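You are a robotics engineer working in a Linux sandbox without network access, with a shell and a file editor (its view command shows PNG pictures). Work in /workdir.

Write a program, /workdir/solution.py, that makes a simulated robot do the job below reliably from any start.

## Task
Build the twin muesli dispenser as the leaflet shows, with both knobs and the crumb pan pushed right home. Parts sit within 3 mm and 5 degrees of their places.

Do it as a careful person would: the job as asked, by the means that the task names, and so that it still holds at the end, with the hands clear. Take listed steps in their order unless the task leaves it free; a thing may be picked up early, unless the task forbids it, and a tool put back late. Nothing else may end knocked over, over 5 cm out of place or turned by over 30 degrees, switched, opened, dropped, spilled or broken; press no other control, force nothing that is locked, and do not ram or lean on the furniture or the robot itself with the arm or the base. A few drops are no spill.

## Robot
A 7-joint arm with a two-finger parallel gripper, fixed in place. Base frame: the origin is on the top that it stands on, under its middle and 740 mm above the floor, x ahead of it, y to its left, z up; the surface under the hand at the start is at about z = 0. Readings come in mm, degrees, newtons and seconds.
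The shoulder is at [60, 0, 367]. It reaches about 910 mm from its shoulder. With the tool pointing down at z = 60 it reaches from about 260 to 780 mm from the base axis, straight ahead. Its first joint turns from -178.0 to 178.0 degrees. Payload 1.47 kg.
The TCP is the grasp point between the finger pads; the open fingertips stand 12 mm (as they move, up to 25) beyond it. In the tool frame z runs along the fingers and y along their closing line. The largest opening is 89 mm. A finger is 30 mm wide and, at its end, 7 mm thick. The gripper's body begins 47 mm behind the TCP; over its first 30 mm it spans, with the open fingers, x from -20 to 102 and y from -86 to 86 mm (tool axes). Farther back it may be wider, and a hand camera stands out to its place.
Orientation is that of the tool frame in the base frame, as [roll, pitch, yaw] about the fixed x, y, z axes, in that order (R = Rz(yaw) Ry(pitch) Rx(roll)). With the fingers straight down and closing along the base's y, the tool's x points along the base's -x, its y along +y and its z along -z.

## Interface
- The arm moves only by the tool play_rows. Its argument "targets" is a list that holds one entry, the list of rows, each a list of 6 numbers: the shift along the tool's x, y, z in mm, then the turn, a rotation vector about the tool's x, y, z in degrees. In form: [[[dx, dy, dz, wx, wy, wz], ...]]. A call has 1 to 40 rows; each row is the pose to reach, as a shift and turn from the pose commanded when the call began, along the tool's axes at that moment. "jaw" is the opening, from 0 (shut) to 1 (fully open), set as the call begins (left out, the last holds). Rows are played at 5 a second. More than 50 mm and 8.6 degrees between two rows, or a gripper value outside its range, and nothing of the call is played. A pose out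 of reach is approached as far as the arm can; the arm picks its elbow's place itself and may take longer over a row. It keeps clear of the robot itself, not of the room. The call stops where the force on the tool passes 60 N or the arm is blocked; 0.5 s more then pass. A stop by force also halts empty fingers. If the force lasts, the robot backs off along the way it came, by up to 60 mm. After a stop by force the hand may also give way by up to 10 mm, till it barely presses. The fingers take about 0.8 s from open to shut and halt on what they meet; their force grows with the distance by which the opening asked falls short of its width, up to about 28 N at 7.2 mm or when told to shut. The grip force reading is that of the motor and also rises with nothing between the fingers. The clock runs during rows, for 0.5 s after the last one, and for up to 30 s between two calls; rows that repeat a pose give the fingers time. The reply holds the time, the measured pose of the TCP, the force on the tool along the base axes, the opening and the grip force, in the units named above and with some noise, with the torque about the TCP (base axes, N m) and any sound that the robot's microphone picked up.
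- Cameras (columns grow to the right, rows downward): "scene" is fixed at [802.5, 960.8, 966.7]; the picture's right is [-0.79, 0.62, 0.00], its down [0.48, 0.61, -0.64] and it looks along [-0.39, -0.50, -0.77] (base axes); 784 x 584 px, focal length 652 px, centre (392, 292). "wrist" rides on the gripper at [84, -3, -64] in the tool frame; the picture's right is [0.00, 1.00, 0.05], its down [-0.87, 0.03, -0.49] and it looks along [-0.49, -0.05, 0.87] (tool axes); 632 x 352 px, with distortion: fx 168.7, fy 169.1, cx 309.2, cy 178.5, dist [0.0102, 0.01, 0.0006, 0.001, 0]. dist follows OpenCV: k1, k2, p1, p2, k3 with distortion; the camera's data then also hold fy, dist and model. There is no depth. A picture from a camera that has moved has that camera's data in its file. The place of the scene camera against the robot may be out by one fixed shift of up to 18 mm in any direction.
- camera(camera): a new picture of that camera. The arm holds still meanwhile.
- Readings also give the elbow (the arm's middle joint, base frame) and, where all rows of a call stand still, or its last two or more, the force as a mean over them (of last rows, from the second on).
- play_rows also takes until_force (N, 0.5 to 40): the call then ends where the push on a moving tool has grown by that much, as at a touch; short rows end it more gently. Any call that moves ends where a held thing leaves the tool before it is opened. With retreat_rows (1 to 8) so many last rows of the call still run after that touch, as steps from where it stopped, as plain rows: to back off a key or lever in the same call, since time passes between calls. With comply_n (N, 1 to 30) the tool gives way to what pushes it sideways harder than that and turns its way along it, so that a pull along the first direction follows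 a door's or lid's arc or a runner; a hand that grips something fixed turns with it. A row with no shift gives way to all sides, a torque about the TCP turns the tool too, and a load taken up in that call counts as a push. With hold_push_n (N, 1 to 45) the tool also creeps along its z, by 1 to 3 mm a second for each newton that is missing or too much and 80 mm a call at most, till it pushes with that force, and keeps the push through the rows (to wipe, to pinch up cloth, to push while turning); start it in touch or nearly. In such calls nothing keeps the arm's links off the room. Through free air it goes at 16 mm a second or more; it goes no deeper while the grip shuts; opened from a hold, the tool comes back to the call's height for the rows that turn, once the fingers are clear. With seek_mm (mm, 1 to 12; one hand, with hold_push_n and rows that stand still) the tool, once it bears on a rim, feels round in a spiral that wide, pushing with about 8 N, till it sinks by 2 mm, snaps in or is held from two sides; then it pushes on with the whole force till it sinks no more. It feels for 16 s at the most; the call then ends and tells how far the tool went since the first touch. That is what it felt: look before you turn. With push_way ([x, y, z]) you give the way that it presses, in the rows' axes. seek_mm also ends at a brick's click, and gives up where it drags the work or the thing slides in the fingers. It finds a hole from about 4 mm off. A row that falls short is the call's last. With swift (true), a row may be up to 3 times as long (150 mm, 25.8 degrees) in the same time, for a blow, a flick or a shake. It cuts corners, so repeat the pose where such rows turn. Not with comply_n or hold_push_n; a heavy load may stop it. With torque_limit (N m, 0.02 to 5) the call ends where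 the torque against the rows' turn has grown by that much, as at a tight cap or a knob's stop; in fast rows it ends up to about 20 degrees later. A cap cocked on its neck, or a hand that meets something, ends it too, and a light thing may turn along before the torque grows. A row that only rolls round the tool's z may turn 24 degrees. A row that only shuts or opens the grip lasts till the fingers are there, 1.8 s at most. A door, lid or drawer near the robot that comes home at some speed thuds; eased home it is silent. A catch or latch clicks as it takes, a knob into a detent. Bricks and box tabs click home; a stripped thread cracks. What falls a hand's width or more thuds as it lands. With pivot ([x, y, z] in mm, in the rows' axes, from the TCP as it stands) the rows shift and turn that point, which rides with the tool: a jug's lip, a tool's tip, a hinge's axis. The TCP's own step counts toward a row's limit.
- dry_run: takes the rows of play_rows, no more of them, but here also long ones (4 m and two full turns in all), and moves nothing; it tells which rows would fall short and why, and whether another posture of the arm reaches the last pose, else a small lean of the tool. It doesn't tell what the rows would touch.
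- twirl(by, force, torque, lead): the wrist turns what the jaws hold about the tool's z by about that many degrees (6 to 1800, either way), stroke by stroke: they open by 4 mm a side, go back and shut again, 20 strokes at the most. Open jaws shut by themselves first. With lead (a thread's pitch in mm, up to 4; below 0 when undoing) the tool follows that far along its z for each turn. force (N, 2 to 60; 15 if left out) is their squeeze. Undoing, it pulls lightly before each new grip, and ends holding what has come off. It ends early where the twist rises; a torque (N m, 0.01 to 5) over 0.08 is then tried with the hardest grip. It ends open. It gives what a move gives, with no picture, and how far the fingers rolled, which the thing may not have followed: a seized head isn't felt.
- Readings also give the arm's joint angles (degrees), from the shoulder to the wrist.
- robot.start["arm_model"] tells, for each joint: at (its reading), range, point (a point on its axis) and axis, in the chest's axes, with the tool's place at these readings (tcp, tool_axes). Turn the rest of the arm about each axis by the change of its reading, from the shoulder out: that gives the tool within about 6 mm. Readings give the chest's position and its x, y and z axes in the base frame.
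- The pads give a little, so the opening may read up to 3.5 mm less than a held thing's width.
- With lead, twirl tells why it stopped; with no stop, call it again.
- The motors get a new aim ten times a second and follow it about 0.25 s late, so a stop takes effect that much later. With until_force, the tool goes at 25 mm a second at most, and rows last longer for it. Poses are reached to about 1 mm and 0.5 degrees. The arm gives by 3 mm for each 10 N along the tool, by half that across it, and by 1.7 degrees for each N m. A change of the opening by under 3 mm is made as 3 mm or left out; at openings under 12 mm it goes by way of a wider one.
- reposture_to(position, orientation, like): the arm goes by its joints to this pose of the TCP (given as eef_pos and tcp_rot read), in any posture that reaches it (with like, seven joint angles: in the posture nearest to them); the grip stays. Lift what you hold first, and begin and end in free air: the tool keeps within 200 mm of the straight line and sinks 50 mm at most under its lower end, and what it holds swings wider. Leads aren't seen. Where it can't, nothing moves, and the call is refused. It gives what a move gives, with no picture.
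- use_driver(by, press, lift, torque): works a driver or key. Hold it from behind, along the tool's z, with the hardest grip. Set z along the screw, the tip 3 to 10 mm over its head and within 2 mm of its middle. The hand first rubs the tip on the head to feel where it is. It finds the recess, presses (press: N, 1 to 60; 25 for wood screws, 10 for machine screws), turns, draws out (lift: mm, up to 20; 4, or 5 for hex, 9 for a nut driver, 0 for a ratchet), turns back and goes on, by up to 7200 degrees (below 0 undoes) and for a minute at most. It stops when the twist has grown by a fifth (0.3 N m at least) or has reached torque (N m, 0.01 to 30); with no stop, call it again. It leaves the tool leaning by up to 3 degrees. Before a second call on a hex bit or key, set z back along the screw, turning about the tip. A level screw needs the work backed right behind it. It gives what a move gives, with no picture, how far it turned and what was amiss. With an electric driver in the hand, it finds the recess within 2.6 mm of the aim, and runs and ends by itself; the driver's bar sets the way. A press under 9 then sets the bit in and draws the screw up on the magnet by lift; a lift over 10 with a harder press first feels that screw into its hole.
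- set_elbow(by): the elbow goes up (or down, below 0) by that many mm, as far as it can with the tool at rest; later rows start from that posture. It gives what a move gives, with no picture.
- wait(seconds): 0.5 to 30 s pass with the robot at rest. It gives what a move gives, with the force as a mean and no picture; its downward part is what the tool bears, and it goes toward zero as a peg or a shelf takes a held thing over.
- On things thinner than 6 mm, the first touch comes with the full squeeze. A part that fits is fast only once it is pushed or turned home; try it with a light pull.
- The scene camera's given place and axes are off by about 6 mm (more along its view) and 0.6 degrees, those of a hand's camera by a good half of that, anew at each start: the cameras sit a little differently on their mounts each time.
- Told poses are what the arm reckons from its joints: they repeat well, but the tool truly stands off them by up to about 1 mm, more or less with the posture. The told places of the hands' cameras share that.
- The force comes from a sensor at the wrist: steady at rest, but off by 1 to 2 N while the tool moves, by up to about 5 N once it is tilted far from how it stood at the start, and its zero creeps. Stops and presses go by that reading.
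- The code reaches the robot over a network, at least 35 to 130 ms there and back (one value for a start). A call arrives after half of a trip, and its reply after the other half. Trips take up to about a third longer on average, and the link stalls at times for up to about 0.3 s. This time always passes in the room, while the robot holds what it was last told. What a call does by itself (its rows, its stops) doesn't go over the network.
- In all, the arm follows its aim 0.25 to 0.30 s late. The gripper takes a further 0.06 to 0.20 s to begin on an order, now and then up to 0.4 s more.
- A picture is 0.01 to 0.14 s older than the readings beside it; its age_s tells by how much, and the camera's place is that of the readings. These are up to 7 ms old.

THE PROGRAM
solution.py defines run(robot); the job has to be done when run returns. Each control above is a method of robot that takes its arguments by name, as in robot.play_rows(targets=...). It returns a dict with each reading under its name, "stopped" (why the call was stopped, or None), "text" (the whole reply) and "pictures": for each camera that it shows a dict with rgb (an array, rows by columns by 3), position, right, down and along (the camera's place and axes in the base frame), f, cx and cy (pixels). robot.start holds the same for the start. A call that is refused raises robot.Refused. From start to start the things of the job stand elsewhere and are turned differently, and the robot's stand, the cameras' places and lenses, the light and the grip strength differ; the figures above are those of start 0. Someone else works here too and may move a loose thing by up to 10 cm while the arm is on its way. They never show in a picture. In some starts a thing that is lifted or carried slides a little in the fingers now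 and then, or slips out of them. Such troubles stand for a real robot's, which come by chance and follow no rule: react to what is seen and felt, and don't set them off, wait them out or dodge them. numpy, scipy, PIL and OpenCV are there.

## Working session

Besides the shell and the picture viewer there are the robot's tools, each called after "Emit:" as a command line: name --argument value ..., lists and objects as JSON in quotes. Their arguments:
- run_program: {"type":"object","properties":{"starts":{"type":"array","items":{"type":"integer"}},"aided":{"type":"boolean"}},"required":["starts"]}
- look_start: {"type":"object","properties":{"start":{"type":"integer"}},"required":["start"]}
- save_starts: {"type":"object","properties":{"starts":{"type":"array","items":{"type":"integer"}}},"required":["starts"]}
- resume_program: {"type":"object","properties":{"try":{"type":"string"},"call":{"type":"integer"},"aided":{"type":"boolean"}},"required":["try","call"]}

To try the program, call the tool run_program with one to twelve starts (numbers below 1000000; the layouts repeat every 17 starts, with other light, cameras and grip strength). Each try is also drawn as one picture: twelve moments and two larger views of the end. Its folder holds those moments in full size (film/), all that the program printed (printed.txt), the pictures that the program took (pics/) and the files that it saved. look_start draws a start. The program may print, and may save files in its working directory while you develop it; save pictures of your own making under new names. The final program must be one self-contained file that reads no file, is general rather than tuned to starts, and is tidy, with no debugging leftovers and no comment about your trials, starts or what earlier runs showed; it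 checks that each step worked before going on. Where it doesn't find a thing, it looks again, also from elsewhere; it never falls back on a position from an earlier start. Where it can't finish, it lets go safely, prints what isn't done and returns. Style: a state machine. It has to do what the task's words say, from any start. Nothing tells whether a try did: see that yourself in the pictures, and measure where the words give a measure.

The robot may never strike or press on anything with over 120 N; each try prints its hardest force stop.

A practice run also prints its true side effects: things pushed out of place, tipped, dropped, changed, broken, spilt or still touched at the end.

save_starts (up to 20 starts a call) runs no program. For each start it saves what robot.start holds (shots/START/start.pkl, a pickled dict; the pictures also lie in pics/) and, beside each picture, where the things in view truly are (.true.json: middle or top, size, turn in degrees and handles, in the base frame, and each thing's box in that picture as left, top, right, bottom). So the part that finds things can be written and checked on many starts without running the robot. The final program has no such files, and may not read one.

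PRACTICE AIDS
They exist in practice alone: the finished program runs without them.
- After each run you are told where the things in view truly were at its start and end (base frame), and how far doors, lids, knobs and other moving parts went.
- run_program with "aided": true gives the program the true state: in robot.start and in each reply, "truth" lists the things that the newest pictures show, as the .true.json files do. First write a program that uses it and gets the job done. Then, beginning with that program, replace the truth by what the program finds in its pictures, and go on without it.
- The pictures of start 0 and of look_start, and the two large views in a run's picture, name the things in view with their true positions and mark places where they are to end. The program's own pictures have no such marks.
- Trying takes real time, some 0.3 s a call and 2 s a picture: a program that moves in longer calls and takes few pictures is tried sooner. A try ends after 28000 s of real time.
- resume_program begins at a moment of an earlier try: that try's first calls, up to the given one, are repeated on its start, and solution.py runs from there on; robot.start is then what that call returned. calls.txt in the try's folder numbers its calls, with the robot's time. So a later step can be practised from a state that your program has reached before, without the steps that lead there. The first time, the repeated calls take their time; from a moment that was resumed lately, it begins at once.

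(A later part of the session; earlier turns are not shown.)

```bash
cd /workdir && cat src/25_robot.py src/30_vision.py src/35_find.py
```

```text
# --------------------------------------------------------------------------
# The robot's own shape and kinematics
# --------------------------------------------------------------------------

WIDEST = 88.8


def fingertip(gap):
    """How far the fingertips stand beyond the TCP at this opening."""
    return np.sqrt(55**2 - (gap / 2 - 8.95) ** 2) - 30.04


def finger_solids(gap):
    tip, half, solids = fingertip(gap), gap / 2, []
    for side in (-1, 1):
        for half_x, start, end, inner, outer in ((16, 41, 0, 0.9, 6.9), (8, 48, 8, 6.9, 13.9)):
            plate = loft(*[oblong(half_x, (start - end) / 2, side * (half + y), 4) for y in (inner, outer)])
            solids.append(plate[:, [0, 2, 1]] + (0, 0, tip - (start + end) / 2))
    return solids


@functools.lru_cache(maxsize=None)
def hand_body(gap, lens=None):
    """The gripper, with room to spare except on the fingers; with `lens`, its fittings too."""
    tip, half, solids = fingertip(gap), gap / 2, finger_solids(gap)
    out, back = np.interp(gap, (0, 44, 89), (54, 75, 88)), np.interp(gap, (0, 44, 89), (-41, -52, -72))
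    links = [(13, -76), (half + 3, tip - 42), (half + 17, tip - 39), (half + 35, tip - 57),
             (out, back + 7), (out, back - 12), (44, -100)]
    solids += [np.array([(x, side * y, z) for y, z in links for x in (-16.5, 16.5)]) for side in (-1, 1)]
    solids += [loft(oblong(28, 42, -46), oblong(39, 54, -95), oblong(39, 54, -155)),
               loft(circle(44, -155, 8), oblong(20, 56, -160), oblong(20, 56, -185), circle(46, -290, 8))]
    if lens:
        solids += [box(-62, -28, -19, 19, -130, -77), box(-12, 31, -18, 18, -42, 8) + lens,
                   loft(box(-5, 15, -10, 10, -42, -20) + lens, box(30, 42, -10, 10, -135, -110))]
    return Body(solids)


@functools.lru_cache(maxsize=None)
def hand_skin(gap, lens):
    return hand_body(gap, lens).skin(18)


def rod(a, b, radius):
    ball = unit(np.array([p for p in itertools.product((-1.0, 0, 1), repeat=3) if any(p)])) * radius
    return loft(ball + a, ball + b)


PEDESTAL = Thing("pedestal", SAME, body=Body(
    [box(-140, 147, -134, 213, 65, 101), loft(circle(46, 100, 8), circle(46, 900, 8)) + (-100, 170, 0)]))


class Chain:
    """The arm's kinematics.  Its methods take any number of postures at once."""

    def __init__(self, start):
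        model, chest = start["arm_model"], placed(start["chest position"], start["chest axes"])
        self.zero, self.tool = np.array(model["at"]), chest @ placed(model["tcp"], model["tool_axes"])
        self.low, self.high = np.transpose(model["range"]) + [[5], [-5]]
        self.points = carry(chest, model["point"])
        self.axes = unit(np.array(model["axis"]) @ chest[:3, :3].T)
        self.crossers = np.array([np.cross(np.eye(3), axis) for axis in self.axes])
        self.shoulder = self.points[0]

    def place(self, joints):
        """The tool's pose, and a point on each joint's axis with that axis."""
        angles = np.radians(joints - self.zero)[..., None, None]
        links = np.tile(np.eye(4), joints.shape + (1, 1))
        links[..., :3, :3] += (np.sin(angles) * self.crossers
                               + (1 - np.cos(angles)) * (self.crossers @ self.crossers))
        links[..., :3, 3] = self.points - (links[..., :3, :3] @ self.points[..., None])[..., 0]
        for k in range(1, 7):
            links[..., k, :, :] = links[..., k - 1, :, :] @ links[..., k, :, :]
        points = (links[..., :3, :3] @ self.points[..., None])[..., 0] + links[..., :3, 3]
        return links[..., 6, :, :] @ self.tool, points, (links[..., :3, :3] @ self.axes[..., None])[..., 0]

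    def solve(self, pose, joints, rounds=25):
        """The postures next to `joints` that reach the pose, and which of them do."""
        for _ in range(rounds):
            tool, points, axes = self.place(joints)
            twist = Rotation.from_matrix(pose[:3, :3] @ tool[..., :3, :3].swapaxes(-1, -2)).as_rotvec()
            error = np.concatenate([(pose[:3, 3] - tool[..., :3, 3]) / 300, twist], -1)
            reached = length(error) < 2e-3
            if reached.all():
                break
            slopes = np.concatenate([np.cross(axes, tool[..., None, :3, 3] - points) / 300, axes], -1)
            step = slopes @ np.linalg.solve(slopes.swapaxes(-1, -2) @ slopes + 1e-3 * np.eye(6),
                                            error[..., None])
            step = np.degrees(step[..., 0])
            joints = joints + step / np.maximum(1, np.abs(step).max(-1, keepdims=True) / 25)
            joints[..., 6] = wrap(joints[..., 6])
            joints[..., :6] = np.clip(joints[..., :6], self.low[:6], self.high[:6])
        return joints, reached & (joints[..., 6] > self.low[6]) & (joints[..., 6] < self.high[6])

    def postures(self, pose):
        """The postures that reach a pose, the easiest first."""
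        wrist = carry(pose, (0, 0, -247)) - self.shoulder
        if length(wrist) > 725:
            return []
        bearing = self.bearing(carry(pose, (0, 0, -120)))
        roll = wrap(bearing + 90 - np.degrees(np.arctan2(-pose[1, 1], -pose[0, 1])))
        seeds = [(bearing + swivel, 25, -swivel, 135, flip, bend, wrap(roll - flip)) for swivel in (0, -50, 50)
                 for flip, bend in ((0, 40), (-90, 10), (90, 10), (-160, -15), (160, -15))]
        joints, reached = self.solve(pose, np.array(seeds, float))
        return sorted(joints[reached], key=self.strain)

    def follow(self, poses, joints):
        """The postures along a path, as far as the arm can follow it smoothly."""
        postures = []
        for pose in poses:
            after, reached = self.solve(pose, joints, 8)
            if not reached or np.abs(after - joints).max() > 20:
                break
            joints = after
            postures.append(joints)
        return postures

    def strain(self, joints):
        """How awkward a posture is: twisted, or close to the end of a joint."""
        room = np.minimum(joints - self.low, self.high - joints) - (0, 0, 0, 25 * (joints[3] < 90), 0, 0, 0)
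        return (np.abs(joints) @ (0, 0, 0.12, 0, 0.06, 0, 0.01) + 15 * (abs(joints[4]) > 100)
                + 0.7 * np.maximum(0, 15 - room).sum())

    def bearing(self, point):
        return np.degrees(np.arctan2(*(point - self.shoulder)[1::-1]))

    def around(self, bearing, radius, height):
        """A level frame at this place, its x pointing away from the shoulder."""
        return shift(*self.shoulder[:2]) @ turn(z=bearing) @ shift(radius, 0, height)

    def limbs(self, joints):
        """The upper arm, the elbow, the forearm, its bulge and the wrist, each as (one end, the other, radius)."""
        tool, points, axes = self.place(joints)
        shoulder, _, upper, elbow, wrist = np.moveaxis(points, -2, 0)[:5]
        forearm, bulge = wrist - 330 * axes[..., 4, :], wrist - 45 * axes[..., 5, :]
        return [(shoulder, upper, 60), (elbow, forearm, 70), (forearm, wrist, 65),
                (bulge - 100 * axes[..., 4, :], bulge, 50), (wrist, tool[..., :3, 3] - 247 * tool[..., :3, 2], 65)]
# --------------------------------------------------------------------------
# Pictures and edge fitting
# --------------------------------------------------------------------------

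# Colours, by the logs of red over green, of blue over green, and of green over its surroundings.
HUES = {
    "red": lambda red, blue, light: ramp(red, 0.4, 0.7) * ramp(red + 2 * blue, -0.1, 0.3),
    "blue": lambda red, blue, light: ramp(blue - red, 0.45, 0.8) * ramp(blue, 0.05, 0.2),
    "green": lambda red, blue, light: ramp(-red, 0.05, 0.25) * ramp(-blue, 0.1, 0.35),
    "orange": lambda red, blue, light: ramp(red, 0.25, 0.6) * ramp(-blue, 0.2, 0.5),
    "wood": lambda red, blue, light: ramp(red, -0.02, 0.08) * ramp(-blue, 0.1, 0.25),
    "dark": lambda red, blue, light: ramp(-light, 0.15, 0.6) * 0.45,
}


def sample(image, pixels):
    """Bilinear values of an image at an array of pixels of any shape."""
    flat = pixels.reshape(-1, 2).astype(np.float32)
    padded = np.vstack([flat, np.zeros((-len(flat) % 1024 or 1024, 2), np.float32)])
    values = cv2.remap(image, padded.reshape(-1, 1024, 2), None, cv2.INTER_LINEAR,
                       borderMode=cv2.BORDER_REPLICATE)
    return values.reshape(len(padded), -1)[:len(flat)].reshape(pixels.shape[:-1] + image.shape[2:])


def ramp(values, start, end):
    return np.clip((values - start) / (end - start), 0, 1)


class View:
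    """One picture.  `mounts` holds the corrections to the cameras' told places."""

    SLANTS = 12

    def __init__(self, picture, camera, mounts, robot_parts):
        self.camera, self.mounts, self.robot_parts = camera, mounts, robot_parts
        self.told = placed(picture["position"], [picture["right"], picture["down"], picture["along"]])
        self.focal = picture["f"]
        self.lens = np.array([(self.focal, 0, picture["cx"]),
                              (0, picture.get("fy", self.focal), picture["cy"]), (0, 0, 1)], float)
        self.extent = picture["rgb"].shape[1::-1]
        maps = cv2.initUndistortRectifyMap(self.lens, np.array(picture.get("dist", [0] * 5), float),
                                           None, self.lens, self.extent, cv2.CV_32FC1)
        self.rgb = cv2.remap(np.ascontiguousarray(picture["rgb"], np.uint8), *maps, cv2.INTER_CUBIC,
                             borderMode=cv2.BORDER_REPLICATE)
        self.tone = cv2.GaussianBlur(np.sqrt((self.rgb + np.float32(10)) * 255), (0, 0), 0.55)
        self.hues, self.source = {}, None

    @property
    def eye(self):
        return (self.told @ self.mounts[self.camera])[:3, 3]

    @property
    def matrix(self):
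        return self.lens @ inverse(self.told @ self.mounts[self.camera])[:3]

    def project(self, points):
        """The points' pixels, and which of them lie in the picture."""
        rays = carry(self.matrix, points)
        pixels = rays[..., :2] / np.maximum(rays[..., 2:], 1.0)
        inside = ((pixels > 5) & (pixels + 6 < self.extent)).all(-1) & (rays[..., 2] > 15)
        return pixels, inside & (length(pixels - self.lens[:2, 2]) < 1.5 * self.focal)

    def sees(self, points, things):
        """Which points are in the picture and hidden neither by the robot nor by the things."""
        seen = self.project(points)[1]
        for blocker in [*things, *self.robot_parts]:
            if seen.any() and not (blocker.shape and blocker.shape.clear):
                seen[seen] = ~blocker.hides(points[seen], self.eye)
        return seen

    def detail(self, points):
        """Pixels per mm at these points."""
        return self.focal / length(points - self.eye)

    def edge_points(self, thing, others=()):
        """Indices, pixels and pixel normals of the thing's edge points that are in sight."""
        outline = thing.shape.outline
        index = np.flatnonzero(outline.showing(thing.local(self.eye)))
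        points = thing.world(outline.points[index])
        pixels = self.project(points)[0]
        along = self.project(thing.world(outline.points[index] + outline.ways[index]))[0] - pixels
        seen = length(along) > 0.3 * self.detail(points)
        seen &= self.sees(points, [thing, *(other for other in others if other is not thing)])
        return index[seen], pixels[seen], unit(along[seen]) @ [[0, 1], [-1, 0]]

    def hue(self, name):
        """How well each pixel has this colour, from 0 to 255."""
        if name not in self.hues:
            logs = 2 * np.log(self.tone)
            chroma = logs[..., ::2] - logs[..., 1:2]
            red, blue = np.moveaxis(chroma - np.median(chroma[::8, ::8], (0, 1)), -1, 0)
            light = logs[..., 1] - cv2.blur(logs[..., 1], (61, 61))
            self.hues[name] = (255 * HUES[name](red, blue, light)).astype(np.uint8)
        return self.hues[name]

    def hue_near(self, name, points):
        """How well the best patch close to each point has this colour, from 0 to 1."""
        patches = cv2.dilate(cv2.blur(self.hue(name), (5, 5)), np.ones((15, 15), np.uint8))
        return sample(patches, self.project(points)[0]) / 255

    def lines(self):
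        """For each slant, how clearly an edge runs that way through each pixel (0 to 255)."""
        x, y = np.meshgrid(*[np.arange(-4.0, 5)] * 2)
        slopes = []
        for angle in np.arange(self.SLANTS) * np.pi / self.SLANTS:
            along, across = x * np.cos(angle) + y * np.sin(angle), y * np.cos(angle) - x * np.sin(angle)
            kernel = across * np.exp(-along**2 / 8 - across**2 / 0.9)
            slope = cv2.filter2D(self.tone, -1, kernel / np.sum(kernel * across))
            slopes.append(np.sqrt(cv2.transform(slope * slope, np.ones((1, 3)))))
        steepest = np.max(slopes, 0)
        grain = np.clip(3 * np.percentile(steepest[::4, ::4], 35), 1.5, 4)
        noise = np.maximum(grain, 2 * cv2.erode(steepest, np.ones((9, 9), np.uint8)))  # shadows fade slowly
        return np.array([
            255 * slope**2 / (slope**2 + noise**2) * (slope > 0.88 * steepest)
            * (slope > 0.75 * cv2.dilate(slope, np.ones((3, 3), np.uint8))) for slope in slopes], np.uint8)

    def near_lines(self):
        """The same, widened by some pixels and less what mere clutter would give."""
        wide = [cv2.GaussianBlur(cv2.dilate(lines, np.ones((3, 3), np.uint8)), (0, 0), 1.3)
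                for lines in self.lines]
        return np.array([(lines - 0.6 * cv2.blur(lines, (21, 21))) / 2 for lines in wide], np.int8)

    def cells(self, columns, rows, right, down):
        """The flat indices into `lines` for edges that run (right, down) at these pixels."""
        slants = cv2.phase(right, down).reshape(right.shape) * np.float32(self.SLANTS / np.pi) + 0.5
        width, height = self.extent
        index = slants.astype(np.int32) % self.SLANTS * height + np.clip(rows + 0.5, 0, height - 1).astype(np.int32)
        return index * width + np.clip(columns + 0.5, 0, width - 1).astype(np.int32)

    def edge_strength(self, pixels, normals):
        """How clearly an edge runs through or right beside each pixel, from 0 to 1."""
        columns, rows = np.moveaxis(pixels + np.multiply.outer((-0.6, 0, 0.6), normals), -1, 0)
        return self.lines.take(self.cells(columns, rows, -normals[:, 1], normals[:, 0].copy())).max(0) / 255

    def glare(self, pixels):
        """How washed out the picture is around each pixel, from 0 to 1."""
        around = sample(self.rgb, pixels + np.array([[(-2, -2)], [(-2, 2)], [(2, -2)], [(2, 2)]]))
        return ramp(around.min((0, 2)), 225, 248)

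    def without(self, things):
        """A copy in which the edges of these things count for little."""
        known = np.zeros(self.lines.shape, np.uint8)
        for thing in things:
            index, _, normals = self.edge_points(thing, things)
            if len(index):
                outline, share = thing.shape.outline, np.linspace(-0.5, 0.5, 15)[:, None, None]
                points = outline.points[index] + share * outline.ways[index] * outline.spans[index, None]
                columns, rows = np.moveaxis(self.project(thing.world(points))[0], -1, 0)
                known.put(self.cells(columns, rows, -normals[:, 1], normals[:, 0].copy()), 1)
        known |= np.roll(known, 1, 0) | np.roll(known, -1, 0)
        known = np.array([cv2.dilate(layer, np.ones((3, 3), np.uint8)) for layer in known], bool)
        rest = copy.copy(self)
        rest.source = self
        rest.lines = np.where(known, np.minimum(self.lines, 70), self.lines)
        rest.near_lines = np.where(known, np.minimum(self.near_lines, 15), self.near_lines)
        return rest

    def nearest_edges(self, pixels, normals, reach):
        """Per pixel: how far along its normal the likeliest edge is, and how clear (0 to 1)."""
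        across = np.arange(-np.ceil(reach) - 1.5, np.ceil(reach) + 1.6, 0.5)
        tangents = normals @ [[0, 1], [-1, 0]]
        grid = (pixels[:, None, None] + across[:, None, None] * normals[:, None, None]
                + np.arange(-3, 3.1, 1.5)[:, None] * tangents[:, None, None])
        profile = sample(self.tone, grid).mean(2)
        slope = length(profile[:, 2:] - profile[:, :-2])
        before, here, after = slope[:, :-2], slope[:, 1:-1], slope[:, 2:]
        offsets = across[2:-2] + 0.25 * (after - before) / np.maximum(2 * here - before - after, 1e-3)
        floor = np.maximum(3.0, 0.3 * cv2.dilate(slope, np.ones((1, 13), np.uint8))[:, 1:-1])
        clear = np.where((here >= before) & (here > after), here**2 / (here**2 + floor**2), 0)
        best = np.argmax(clear * np.exp(-(offsets / reach) ** 2), 1)
        rows = np.arange(len(pixels))
        return np.clip(offsets[rows, best], -2 * reach, 2 * reach), clear[rows, best]


def fit_edges(pairs, others, apply, spreads, reaches):
    """Draws the edges of (thing, view) pairs onto those in the pictures.

    `apply(values)` sets the unknowns, `spreads` says how far each may be off,
    and `reaches` lists the search width in pixels for each round.
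    """
    steps = np.diag(np.array(spreads, float))[np.flatnonzero(spreads)]
    amounts = np.zeros(len(steps))
    for reach in reaches:
        apply(amounts @ steps)
        matches, errors, weights = [], [], []
        for thing, view in pairs:
            index, pixels, normals = view.edge_points(thing, others)
            if len(index):
                offsets, clear = view.nearest_edges(pixels, normals, reach)
                matches.append((thing, view, index, pixels, normals))
                errors.append(offsets)
                weights.append(clear**2)
        if not matches:
            break
        errors, weights, columns = np.concatenate(errors), np.concatenate(weights), []
        weights /= max(1, weights.sum() / 40 / len(matches))  # points on one edge err alike
        for step in steps:
            apply(amounts @ steps + step * 1e-3)
            columns.append(np.concatenate([
                np.sum((view.project(thing.world(thing.shape.outline.points[index]))[0] - pixels)
                       * normals, 1) for thing, view, index, pixels, normals in matches]) * 1e3)
        slopes, change = np.column_stack(columns), np.zeros(len(steps))
        for _ in range(4):
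            robust = weights / (1 + ((errors - slopes @ change) / (0.4 * reach)) ** 2) ** 2
            change = np.linalg.solve(slopes.T * robust @ slopes + np.eye(len(steps)),
                                     slopes.T * robust @ errors - amounts)
        amounts = amounts + change
    apply(amounts @ steps)
# --------------------------------------------------------------------------
# Finding things
# --------------------------------------------------------------------------

def nudge(values):
    return shift(*values[:3]) @ turn(*values[3:6])


def thinned(items, count):
    return items[np.linspace(0, len(items) - 1, min(count, len(items))).astype(int)]


def grid(frame, half_x, half_y, step):
    """Points that cover a rectangle around the origin of a frame."""
    x, y = np.meshgrid(np.arange(-half_x, half_x + 1, step), np.arange(-half_y, half_y + 1, step))
    return carry(frame, np.column_stack([x.ravel(), y.ravel(), np.zeros(x.size)]))


def best_views(thing, views, others, count):
    """The views that show the thing best, each from another place."""
    points, chosen = thing.world(thinned(thing.shape.skin, 30)), []
    others = [other for other in others if other is not thing]
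    worth = [view.sees(points, others).mean() ** 2 * view.detail(thing.middle) for view in views]
    for k in np.argsort(worth)[::-1]:
        if worth[k] > 0.05 and all(length(views[k].eye - view.eye) > 10 for view in chosen):
            chosen.append(views[k])
    return chosen[:count]


def refit(thing, views, others, spreads, reaches, axes=SAME):
    """Fits a thing's pose.  `spreads` are along and about `axes`, then for its size."""
    pose, size, pivot = thing.pose, thing.size, shift(*thing.middle - axes[:3, 3]) @ axes

    def apply(values):
        thing.pose = pivot @ nudge(values) @ inverse(pivot) @ pose
        thing.size = size + values[6:].sum()

    fit_edges([(thing, view) for view in views], others, apply, spreads, reaches)


def match(thing, views, others, by_colour=True):
    """How well the pictures bear a thing out, from 0 to 1.  Its silhouette counts most."""
    edges, weights, colours = [[0]], [[8]], []
    for view in views:
        index, pixels, normals = view.edge_points(thing, others)
        if len(index):
            points = thing.shape.outline.points[index]
            edges.append(view.edge_strength(pixels, normals))
            inner = thing.body.hides(points, 2 * points - thing.local(view.eye))
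            weights.append(np.where(inner, 0.35, 1) * (1 - 0.75 * view.glare(pixels)))
        if thing.shape.hue and by_colour:
            points = thing.world(thing.shape.core)
            points = points[view.sees(points, [other for other in others if other is not thing])]
            hues = sample(view.hue(thing.shape.hue), view.project(points)[0]) / 255
            colours.append(hues.sum() / (len(points) + 5))
    # Glare washes colours out, so the best views decide.
    colour = ramp(np.mean(sorted(colours)[-3:]), -0.05, 0.28) if colours else 1
    return np.average(np.concatenate(edges), weights=np.concatenate(weights)) * colour


def lettering(tag, views, others):
    """How much paler a tag is along its writing than along the same strip of its lower half."""
    contrasts, weights = [0], [0.05]
    for view in views:
        facing = unit(tag.local(view.eye) - tag.body.middle)[1]
        strips = tag.world([(x, 2 * np.sign(facing), z) for z in (29.5, 15.5) for x in range(-16, 17, 2)])
        if view.sees(strips, others).all():
            upper, lower = np.log(sample(view.tone, view.project(strips)[0]).min(1)).reshape(2, -1)
            contrasts.append(np.percentile(upper - lower, 30))
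            weights.append((facing * view.detail(tag.middle)) ** 2)
    return np.average(contrasts, weights=weights)


def handle_match(pan, views, others):
    """Like `match`, but for as much of the pan's handle as stands clear of its rim in the pictures."""
    points, edges = pan.shape.outline.points, [[0.25] * 10]
    for view in views:
        _, pixels, normals = view.edge_points(pan, others)
        rim = cKDTree(view.project(pan.world(points[points[:, 2] < 15]))[0])
        clear = rim.query(pixels)[0] > 2.5 + 2 * view.detail(pan.middle)
        if clear.any():
            edges.append(view.edge_strength(pixels[clear], normals[clear]))
    return np.concatenate(edges).mean()


def rough_match(thing, turns, spots, view):
    """A quick measure of fit in one view, for the thing in each turn at each spot."""
    outline, matrix = thing.shape.outline, view.matrix
    eyes = ((view.eye - spots - turns[:, None, :3, 3]) @ turns[:, :3, :3]).reshape(-1, 3) / thing.size
    cameras = np.repeat((matrix @ turns)[:, None], len(spots), 1).astype(np.float32)
    cameras[..., 3] += spots @ matrix[:, :3].T
    cameras = cameras.reshape(-1, 3, 4)
    aspects, scores = np.rint(unit(eyes) * 2.4) @ (49, 7, 1), np.zeros(len(eyes))
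    for aspect in np.unique(aspects):
        alike = np.flatnonzero(aspects == aspect)
        eye = eyes[alike].mean(0)
        index = np.flatnonzero(outline.showing(eye))
        if not thing.shape.clear:
            index = index[~thing.body.hides(outline.points[index], eye)]
        index = thinned(index, 56) if len(index) else [0]
        points = np.vstack([outline.points[index].T * thing.size, np.ones(len(index))]).astype(np.float32)
        ways = outline.ways[index].T.astype(np.float32)
        for batch in np.array_split(alike, len(alike) // 1000 + 1):
            rows = cameras[batch].swapaxes(0, 1)
            (u, v, depth), (du, dv, deeper) = rows @ points, rows[..., :3] @ ways
            u, v = (u, v) / np.maximum(depth, 1)
            scores[batch] = view.near_lines.take(view.cells(u, v, du - u * deeper, dv - v * deeper)).mean(1)
    return scores.reshape(len(turns), len(spots)) / 127


def guesses(thing, turns, spots, views, others, count):
    """The likeliest poses of a thing among these turns and spots, as things."""
    turns = np.array(turns)
    middles = spots + thing.at(turns[0]).middle
    worth = np.array([view.sees(middles, others) * view.detail(middles) for view in views])
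    used = (worth > 0) & (worth >= np.sort(worth, 0)[-4:][0])
    colour = np.ones(len(spots))
    if thing.shape.hue:
        colours = [(seen > 0) * view.hue_near(thing.shape.hue, middles)
                   for view, seen in zip(views, worth)]
        colour = np.sort(colours, 0)[-4:].mean(0)
        used &= colour > 0.2
    scores = np.zeros((len(turns), len(spots)))
    for view, use in zip(views, used):
        for batch in np.array_split(np.flatnonzero(use), len(turns) * use.sum() // 200000 + 1):
            scores[:, batch] += rough_match(thing, turns, spots[batch], view)
    scores *= ramp(colour, -0.3, 0.4) / (used.sum(0) + 0.5)
    found = []
    while len(found) < count and scores.max(initial=0) > 0.05:
        way, spot = np.unravel_index(scores.argmax(), scores.shape)
        found.append(thing.at(shift(*spots[spot]) @ turns[way]))
        scores[np.ix_([apart(other, turns[way])[1] < 25 for other in turns],
                      length(spots - spots[spot]) < 8 + thing.body.radius / 5)] = 0
    return found


def resting_turns(thing, rest, step):
    """The thing lying in one way, turned about the upright in steps of so many degrees."""
    rest = thing.at(SAME).frame(rest)
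    repeats = any(apart(HALF_TURN @ rest, rest @ twin)[1] < 1 for twin in thing.shape.twins)
    span = 180 if repeats else 360
    count = round(span / step)
    return [turn(z=span * k / count) @ rest for k in range(count)]


def nearest_twin(thing, pose):
    """Of the poses in which the thing looks as it does, the one that is turned most like this one."""
    return min((thing.pose @ twin for twin in thing.shape.twins), key=lambda twin: apart(twin, pose)[1])


def mismatch(thing, pose):
    """Distance and angle by which the thing is off a pose."""
    return length(thing.middle - thing.at(pose).middle), apart(nearest_twin(thing, pose), pose)[1]


def misfit(part, seat):
    """The same for a part in its seat, where wheels and knobs are free to spin."""
    distance, angle = mismatch(part, seat)
    if part.name in ("wheel", "knob"):
        angle = np.degrees(np.arccos(min(1, abs(part.pose[:3, 1] @ seat[:3, 1]))))
    return distance, angle


def overlap(thing, other):
    """How deep one thing reaches into the other's bounds."""
    if length(thing.middle - other.middle) > thing.body.radius * thing.size + other.body.radius * other.size:
        return 0
    planes = other.body.wrapping
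    points = other.local(thing.world(thinned(thing.shape.skin, 300)))
    return -(points @ planes[:, :3].T + planes[:, 3]).max(1).min()
```

```bash
cd /workdir && cat src/37_world.py; sed -n 200,245p src/60_job.py
```

```text
class World:
    """What is known about the table and everything on it."""

    # In the order in which they are sought: the plainest first.
    STOCK = {"chute": 2, "wheel": 2, "lid": 2, "leaflet": 1, "pan": 1, "rest": 2, "holder": 2,
             "hopper": 2, "knob": 2, "muesli tag": 1, "granola tag": 1}
    SMALL = "tag", "knob"
    SURE, LIKELY, FAINT = 0.5, 0.36, 0.27  # levels of `match`

    def __init__(self, mounts):
        self.mounts, self.stand, self.things = mounts, None, []
        self.seated = {}  # the fitted parts, by the labels of their steps
        self.dropped = set()  # the kinds of which a part has fallen, so that it may lie any way
        self.past = []  # the first pictures of the table, less the things that were on it
        self.footprints = []  # points that are known to be on the table
        self.scene_known = False  # whether the scene camera's mount has been fitted

    @property
    def table(self):
        return self.stand.pose[2, 3] if self.stand else 0.0

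    @property
    def built(self):
        return [self.stand, *self.seated.values()]

    def named(self, *names):
        return [thing for thing in self.things if thing.name in names]

    def others(self, thing):
        return [other for other in self.things if other is not thing]

    def loose(self, name):
        return [thing for thing in self.named(name) if thing not in self.seated.values()]

    def seat(self, step):
        """Where a step's part belongs, going by the part that takes it."""
        for host in STEPS:
            if host.label == step.into and host.label in self.seated:
                return self.seated[host.label].frame(inverse(host.seat) @ step.seat)
        return self.stand.frame(step.seat)

    def goals(self, step):
        """The poses in which the hand may leave a step's part."""
        return [self.seat(step) @ shift(y=-step.short) @ twin for twin in SHAPES[step.part].twins]

    def legs(self, step):
        """The legs of a step in the base frame; without a step, those for setting a part aside."""
        return np.array(step.legs if step else [(0, 0, 25)]) @ self.stand.pose[:3, :3].T * self.stand.size

    def table_spots(self, outline):
        """Places where a thing with this outline would be well on the table."""
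        spots = grid(self.stand.pose, 600, 300, 20)
        sides = ConvexHull(np.vstack(self.footprints)[:, :2]).equations
        reach = 0.8 * (outline @ sides[:, :2].T).max(0)
        return spots[(spots[:, :2] @ sides[:, :2].T + sides[:, 2] + reach).max(1) < 0]

    def missing(self):
        return [name for name, count in self.STOCK.items() if len(self.named(name)) < count]

    def lose(self, part):
        self.things.remove(part)
        self.dropped.add(part.name)

    def find_stand(self, views, near):
        turns, spots = [turn(z=angle) for angle in range(0, 360, 3)], grid(shift(*near), 250, 250, 7)
        stands = [guess for size in (0.94, 0.98, 1.02, 1.06)
                  for guess in guesses(Thing("stand", SAME, size), turns, spots, views, [], 2)]
        for stand in stands:
            refit(stand, views, [], (8, 8, 6, 0, 0, 3, 0.03), (5, 4, 3, 2, 1.5))
        stands = [stand for stand in stands if match(stand, views, []) > self.LIKELY]
        if stands:
            self.stand = max(stands, key=lambda stand: match(stand, views, []))
            self.things = [self.stand]
        return bool(stands)

    def calibrate_wrist(self, views):
        """Fits the stand and the wrist camera's mount to views taken with the hand wide open."""
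        fingers, pairs, scores = Shape(finger_solids(round(WIDEST)), 4), [], 0
        offsets = np.vstack([grid(shift(z=z), 8, 8, 1) for z in range(-16, 17)])
        for view in views:
            hand = Thing("fingers", view.robot_parts[0].pose, body=fingers.body)
            hand.shape = fingers
            pairs.append((hand, view))
            scores += rough_match(hand, hand.pose[None], -offsets @ view.told[:3, :3].T, view)
        mount = self.mounts["wrist"] @ shift(*offsets[scores.argmax()])
        stand, pose, size = self.stand, self.stand.pose, self.stand.size

        def apply(values):
            self.mounts["wrist"] = mount @ nudge(values)
            stand.pose, stand.size = pose @ nudge(values[6:]), size + values[12]

        apply(np.zeros(13))
        refit(stand, views, [], (8, 8, 8, 0, 0, 2, 0.03), (6, 5, 4, 3))
        pose, size = stand.pose, stand.size
        fit_edges(pairs + [(stand, view) for view in views], self.things, apply,
                  (2, 2, 3, 0.4, 0.4, 0.4, 5, 5, 5, 0, 0, 2, 0.03), (3, 3, 2.5, 2, 2, 1.5, 1.2))

    def calibrate_scene(self, views):
        """Fits the scene camera's mount to the things that the wrist camera has placed."""
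        def score(mount):
            self.mounts["scene"] = mount
            return sum(rough_match(thing, thing.pose[None], np.zeros((1, 3)), views[-1]).sum()
                       for thing in self.things)

        start = max((shift(*spot) for spot in grid(SAME, 42, 42, 6)), key=score)

        def apply(values):
            self.mounts["scene"] = start @ nudge(values)

        fit_edges(list(itertools.product(self.things, views)), self.things, apply,
                  (15, 15, 20, 0.8, 0.8, 0.8), (6, 5, 4, 3, 2, 2, 1.5))
        self.scene_known = True

    def areas(self, name, spots):
        """These spots of the table, and the higher ones among them at which such a thing may lie."""
        tops, spots = [], spots[PEDESTAL.body.distance(spots + (0, 0, 85)) > -10]
        for host in self.things if name in self.dropped else self.named("rest") * name.endswith(self.SMALL):
            for middle, half_x, half_y in host.shape.ledges:
                under = (np.abs(host.local(spots) - middle)[:, :2] < (half_x, half_y)).all(1)
                if under.any():
                    tops.append(grid(host.frame(shift(*middle)), half_x + 6, half_y + 7, 3))
                    spots = spots[~under | (middle[2] > 20)]
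        if name in self.dropped:
            gaps = np.min([thing.body.distance(thing.local(spots)) for thing in self.things], 0)
            tops.append(spots[gaps < SHAPES[name].body.radius] + (0, 0, 9))
        return [area for area in (spots, *tops) if len(area)]

    def sightings(self, model, rest, spots, views, others, count):
        """Things like the model, lying in one way, where the views suggest them."""
        turns = resting_turns(model, rest, 440 / (model.body.radius + 10))
        tries = [guess for area in self.areas(model.name, spots)
                 for guess in guesses(model, turns, area, views, others, count)]
        if len(model.shape.twins) == 1:
            tries += [model.at(guess.pose @ HALF_TURN) for guess in tries[:4]]
        if model.name == "hopper" and rest is model.shape.rests[0]:
            tries += [model.at(holder.frame(shift(z=9))) for holder in self.named("holder")
                      if holder.pose[2, 2] > 0 and length(spots - holder.middle).min() < 20]
        shown = [(guess, best_views(guess, views, others, 6)) for guess in tries]
        found = [self.settled(guess, best, others) for guess, best in shown if len(best) > min(2, len(views) / 4)]
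        if model.name in self.dropped:
            found = [way for thing in found for way in self.supported(thing, others)]
        return found

    def supported(self, thing, others):
        """What may be true of a level sighting: itself, the same leaning on something, or nothing."""
        bed = self.bedded(thing, others)
        if bed.askew:
            return [self.settled(guess, thing.views, others) for guess in (bed.at(thing.pose), bed)]
        return [thing] if thing.foot < bed.foot + 2.5 else []

    def bedded(self, thing, others):
        """The thing as it would come to lie on the table and on whatever else is under it."""
        points, middle = thing.world(thinned(thing.shape.skin, 400)), thing.world(thing.shape.core.mean(0))
        levels = np.arange(max(self.table, thing.foot - 30), thing.foot + 32)
        columns, ground = points[:, None] * (1, 1, 0) + np.outer(levels - 1.7, (0, 0, 1)), levels[0]
        for other in others:
            if length(other.middle - middle) < other.body.radius + thing.body.radius + 30:
                inside = other.body.distance(other.local(columns)) < -1.2
                ground = np.maximum(ground, np.where(inside, levels, levels[0]).max(1))
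        arms = np.column_stack([np.ones(len(points)), (points - middle)[:, :2]])
        rise, x, y = linprog((1, 0, 0), -arms, points[:, 2] - ground, bounds=[(None, None), *[(-0.7, 0.7)] * 2]).x
        bed = thing.at(shift(*middle + (0, 0, rise)) @ turn(*np.degrees([y, -x])) @ shift(*-middle) @ thing.pose)
        bed.askew = np.hypot(x, y) > 0.03
        return bed

    def settled(self, thing, views, others):
        """The thing, fitted to the views and scored by them."""
        refit(thing, views, others, (5, 5, 4, 6, 6, 5) if thing.askew else (5, 5, 0.5, 0, 0, 5), (3.5, 2.5, 2, 1.5))
        thing.views, thing.score = views, match(thing, views, others)
        if thing.name == "pan":  # only the handle tells its front from its back
            thing.score += 0.3 * (handle_match(thing, views, others) - 0.3)
        strayed = thing.name.endswith(self.SMALL) and thing.foot < self.table + 3
        if thing.askew or (strayed and thing.name not in self.dropped):
            thing.score *= 0.87  # so many poses offer many chance likenesses
        if thing.name in self.dropped:  # what showed at that place before the fall is something else
            thing.score -= max(0, match(thing, best_views(thing, self.past, others, 4), others) - self.FAINT)
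            if thing.name.endswith("tag"):
                thing.score *= 0.6 + 0.4 * ramp(lettering(thing, views, others), -0.12, 0.08)
        return thing

    def quarter_turns(self, tag, others):
        """Sightings like this one, but with each other edge of the tag as its foot."""
        middle = shift(*tag.body.middle)
        return [self.settled(tag.at(tag.frame(middle @ turn(y=angle) @ inverse(middle))), tag.views, others)
                for angle in (90, 180, 270)]

    def sift(self, found, others, count):
        """The best of the sightings that can all be true."""
        def distinct(things):
            chosen = []
            for thing in sorted(things, key=lambda thing: -thing.score):
                if not any(self.clash(thing, other) for other in [*others, *chosen]):
                    chosen.append(thing)
            return chosen

        best = distinct(found)[:count + 2]
        nearby = [self.settled(thing.at(shift(*turn(z=angle)[:3, 0] * 4) @ thing.pose), thing.views, others)
                  for thing in best for angle in range(0, 360, 72)]
        self.log = [thing.score for thing in distinct(best + nearby)]  # DEV
        return distinct(best + nearby)[:count]

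    def find(self, name, views, spots, others, count):
        """Up to so many things of one kind that the views show at these spots."""
        model, found = Thing(name, SAME, self.stand.size), []
        views = [view.without(others) for view in views]
        for rest in model.shape.rests:
            found = self.sift(found + self.sightings(model, rest, spots, views, others, 4 + 3 * count), others, count)
            if sum(thing.score > self.SURE for thing in found) == count and name not in self.dropped:
                break
        if found and name in self.dropped and name.endswith("tag"):
            found = self.sift(found + self.quarter_turns(found[0], others), others, count)
        for thing in found:
            thing.views = [view.source for view in thing.views]
        return [thing for thing in found if thing.score > self.FAINT]

    def find_missing(self, views):
        """Adds the missing things that the views show, and returns them."""
        known, spots = len(self.things), grid(self.stand.pose @ shift(y=30), 650, 320, 5)
        for name in self.missing():
            usable = [view for view in views if view.camera == "wrist" or self.scene_known]
            if name == "leaflet":
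                self.calibrate_scene([view for view in views if view.camera == "scene"])
                self.find_leaflet(views)
            else:
                self.things += self.find(name, usable, spots, self.things, self.STOCK[name] - len(self.named(name)))
        return self.things[known:]

    def find_seated(self, part, step, views):
        """Adds a missing part if the views show it at or near its seat.  Tells whether they do."""
        views = [view.without(self.things) for view in views]
        self.follow_seated(part, step, views)
        if match(part, views, self.things) > self.LIKELY:
            self.things.append(part)
        return part in self.things

    def confirm(self, thing, views):
        """Keeps a doubtful thing only if closer views show it, and as they show it."""
        self.things.remove(thing)
        found = self.find(thing.name, views + thing.views, self.near(thing, 24, 3), self.things, 1)
        self.things += [thing for thing in found if thing.score > self.LIKELY]

    def near(self, thing, reach, step):
        """Spots of the table around a thing."""
        return grid(shift(*thing.middle[:2], self.table), reach, reach, step)

    def clash(self, thing, other):
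        """Whether two things cannot both be where they seem to be."""
        if (thing.shape.hue == "wood") != (other.shape.hue == "wood"):
            return False
        if thing.name in self.dropped and thing.name != other.name:
            return other.body.distance(other.local(thing.world(thing.shape.core))).min() < -3.5
        return (length(thing.middle - other.middle) < 20
                or max(overlap(thing, other), overlap(other, thing)) > 5)

    def find_leaflet(self, views):
        turns = [turn(z=heading(self.stand.pose) + angle) for angle in np.arange(-6, 7, 1.5)]
        spots = grid(self.stand.pose @ shift(y=250), 600, 200, 7)
        boards = [guess for size in (0.92, 0.95, 0.98, 1.01, 1.04, 1.07)
                  for guess in guesses(Thing("leaflet", SAME, size), turns, spots, views, [], 1)]
        for board in boards:
            refit(board, views, self.things, (8, 8, 0, 0, 0, 2, 0.03), (5, 4, 3, 2, 1.5))
            board.score = match(board, views, self.things)
        boards.sort(key=lambda board: -board.score)
        self.things += [board for board in boards[:1] if board.score > self.LIKELY]

    def follow(self, thing, views):
        """Finds a loose thing anew at about its place.  Tells how well it shows."""
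        others = self.others(thing)
        thing.views = views + best_views(thing, thing.views, others, 3)
        refit(thing, thing.views, others, (3, 3, *[2 * thing.askew] * 3, 3), (4, 3, 2, 1.5))
        thing.score = match(thing, views, others, by_colour=False)
        return thing.score

    def relocate(self, thing, views):
        """Moves a thing to a place nearby if the views show it much better there."""
        here = match(thing, views, self.others(thing), by_colour=False)
        for moved in self.find(thing.name, views, self.near(thing, 112, 4), self.others(thing), 1):
            if moved.score > max(here + 0.1, self.LIKELY) and (here < self.LIKELY or self.clash(moved, thing)):
                thing.pose, thing.views, thing.score = nearest_twin(moved, thing.pose), moved.views, moved.score

    def follow_others(self, part, views):
        """Finds the other loose things that have been moved.  Tells whether there are any."""
        moved = False
        for thing in self.things:
            if thing is not part and thing not in self.built and thing.name != "leaflet":
                points, others, pose = thing.world(thing.shape.core), self.others(thing), thing.pose
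                showing = [view for view in views if view.sees(points, others).mean() * view.detail(thing.middle) > 0.35]
                thing.score = max((match(thing, [view], others, by_colour=False) for view in showing), default=1)
                if thing.score < self.FAINT:
                    self.relocate(thing, views)
                    moved |= thing.pose is not pose
        return moved

    def follow_held(self, part, taken, gap, views):
        """Finds out how far the part has slid or swung from the pose `taken`.  Tells how well it shows."""
        def fitted(pose, play):
            guess = part.at(pose)
            refit(guess, views, others, (play, 0.05, 2 + play, 0.1, 1.5 + play, spin), (4, 3, 2, 1.5), pads)
            change = min(8, *(sum(mismatch(guess, known)) for known in (part.pose, taken)))
            rise = np.clip((guess.middle - part.at(taken).middle)[2] - 1, 0, 4)
            doubt = 0.008 * change + 0.02 * rise + 0.01 * play
            skin = carry(inverse(tool), guess.world(part.shape.skin))
            pinched = (np.abs(np.abs(skin - (0, 0, fingertip(gap) - 20)) - (0, gap / 2, 0)) < (15, 5, 20)).all(1).any()
            guess.score = pinched * match(guess, views, others, by_colour=False) - doubt
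            return guess

        tool, others, spin = views[0].robot_parts[0].pose, self.others(part), 3 if part.name == "lid" else 0.1
        pads = tool @ shift(z=15) @ turn(y=np.degrees(np.arctan2(-tool[2, 0], -tool[2, 2])))
        found = [fitted(part.pose, 0.1)]
        for enough, play, moves in (
                (1, 0.1, ([0], range(0, 31, 5), (0, -7, 7))),
                (self.LIKELY if part.shape.clear else self.SURE, 3, ((-9, -4, 4, 9), (0, 6, 12), (-6, 6))),
                (self.FAINT if part.shape.clear else self.LIKELY, 4, ([0], (0, 8, 16), range(-96, 97, 8)))):
            if all(guess.score < enough for guess in found):
                found += [fitted(pads @ shift(side, 0, slide) @ turn(y=swing) @ inverse(pads) @ taken, play)
                          for side, slide, swing in itertools.product(*moves)]
        best = max(found, key=lambda guess: guess.score)
        self.seen = best.pose  # DEV
        if best.score > max(0.22, match(part, views, others, by_colour=False)) and max(mismatch(best, part.pose)) > 1.3:
            part.pose = nearest_twin(best, part.pose)
        return best.score

    def follow_stand(self, views):
        """Finds the stand anew, with all that is fitted to it: it slides easily.

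        A held part may block the wrist camera, so only the scene camera can tell that it is elsewhere.
        """
        def fitted(guess):
            riders = [thing.at(guess.pose @ inverse(self.stand.pose) @ thing.pose) for thing in self.built[1:]]
            refit(guess, views, loose + riders, (3, 3, 0, 0, 0, 1.5), (7, 5, 3, 2, 1.5))
            guess.score = max(match(guess, shown, loose + riders) for shown in (views, scenes))
            return guess

        loose = [thing for thing in self.things if thing not in self.built]
        scenes = [view for view in views if view.camera == "scene"]
        stand = fitted(self.stand.at(self.stand.pose))
        if scenes and stand.score < self.SURE:
            turns = [turn(z=heading(stand.pose) + angle) for angle in range(-40, 41, 2)]
            for guess in map(fitted, guesses(stand, turns, self.near(stand, 112, 4), scenes, [], 4)):
                if guess.score > max(stand.score, self.LIKELY) + 0.1:
                    stand = guess
        if stand.score > self.LIKELY:
            slide = stand.pose @ inverse(self.stand.pose)
            for thing in self.built:
                thing.pose = slide @ thing.pose
        return stand.score

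    def sway(self, tag, step, view):
        """By how many degrees a tag leans in its slot, going by a picture of it edge-on."""
        def score(angle):
            poses = [self.seat(step) @ shift(y=side) @ turn(x=angle) for side in np.arange(-2, 2.1, 0.4)]
            return max(match(tag.at(pose), [view], self.others(tag), by_colour=False) for pose in poses)

        angles = np.arange(-8, 9)
        return np.average(angles, weights=np.exp(60 * np.array([score(angle) for angle in angles])))

    def follow_seated(self, part, step, views):
        """Finds how a part sits at or near its seat.  Tells how well it shows."""
        seat, way, others, found = self.seat(step), unit(self.legs(step)[-1]), self.others(part), []
        pivot = shift(*part.at(seat).middle - seat[:3, 3]) @ seat
        poses = [shift(*way * out) @ pivot @ turn(y=tilt) @ inverse(pivot) @ seat
                 for out, tilt in ((0, 0), (5, 0), (11, 0), (20, 0), (6, -15), (6, 15))]
        for guess in map(part.at, [part.pose, *poses]):
            refit(guess, views, others, (2, 2, 2, 2, 2, 2), (4, 3, 2, 1.5))
            doubt = 0.004 * min(sum(misfit(guess, pose)) for pose in (seat, part.pose))
            found.append((match(guess, views, others, by_colour=False) - doubt, guess))
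        score, best = max(found, key=lambda entry: entry[0])
        part.pose, part.views = best.pose, views
        return score
        world.calibrate_wrist([view for view in self.views if view.camera == "wrist"])
        return State.SEARCH

    def search(self):
        """Finds whatever is missing, with a closer look where the pictures leave a doubt."""
        world = self.world
        views, self.views = self.views or self.sweep(), []
        found = world.find_missing(views)
        world.footprints += [thing.world(thing.body.corners) for thing in found if thing.score > World.SURE]
        for thing in found:
            if thing.score < World.SURE:
                closer = self.look_closely(thing)
                world.confirm(thing, closer)
                views += closer[:-1]
        world.find_missing(views)
        world.past = world.past or [view.without(world.things) for view in views]
        missing = [name for name in world.missing() if SHAPES[name].grips]
        if self.step in self.steps_left and self.step.part in missing:  # it may have dropped into its seat
            self.part = Thing(self.step.part, world.seat(self.step), world.stand.size)
            if world.find_seated(self.part, self.step, self.look_closely(self.part)):
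                return State.CHECK
        if missing and self.troubles[len(world.seated)] < 3:
            raise Stuck(f"not found: {', '.join(missing)}")
        return State.CHOOSE

    def choose(self):
        """Picks the next part, its grip and its way."""
        if not self.steps_left:
            return State.FINISH
        if self.revisits and self.steps_left[0].part == "hopper":
            return State.REVISIT
        plan, self.step = self.strategy.next_move(self.steps_left)
        if not plan:
            name = self.steps_left[0].part
            if self.troubles[len(self.world.seated)] >= 3:
                return State.FINISH
            for part in self.world.loose(name):  # it may have been misjudged
                self.world.lose(part)
            raise Stuck(f"there is no way to take the {name}")
        self.plan = plan if plan.track else self.strategy.planner(plan.part).lowered(plan)
        self.part, self.fumbles = plan.part, 0
        return State.APPROACH

    def approach(self):
        """Brings the open fingers around the part, looking at it again on the way."""
        arm, world, part, pick = self.arm, self.world, self.part, self.plan.pick
```

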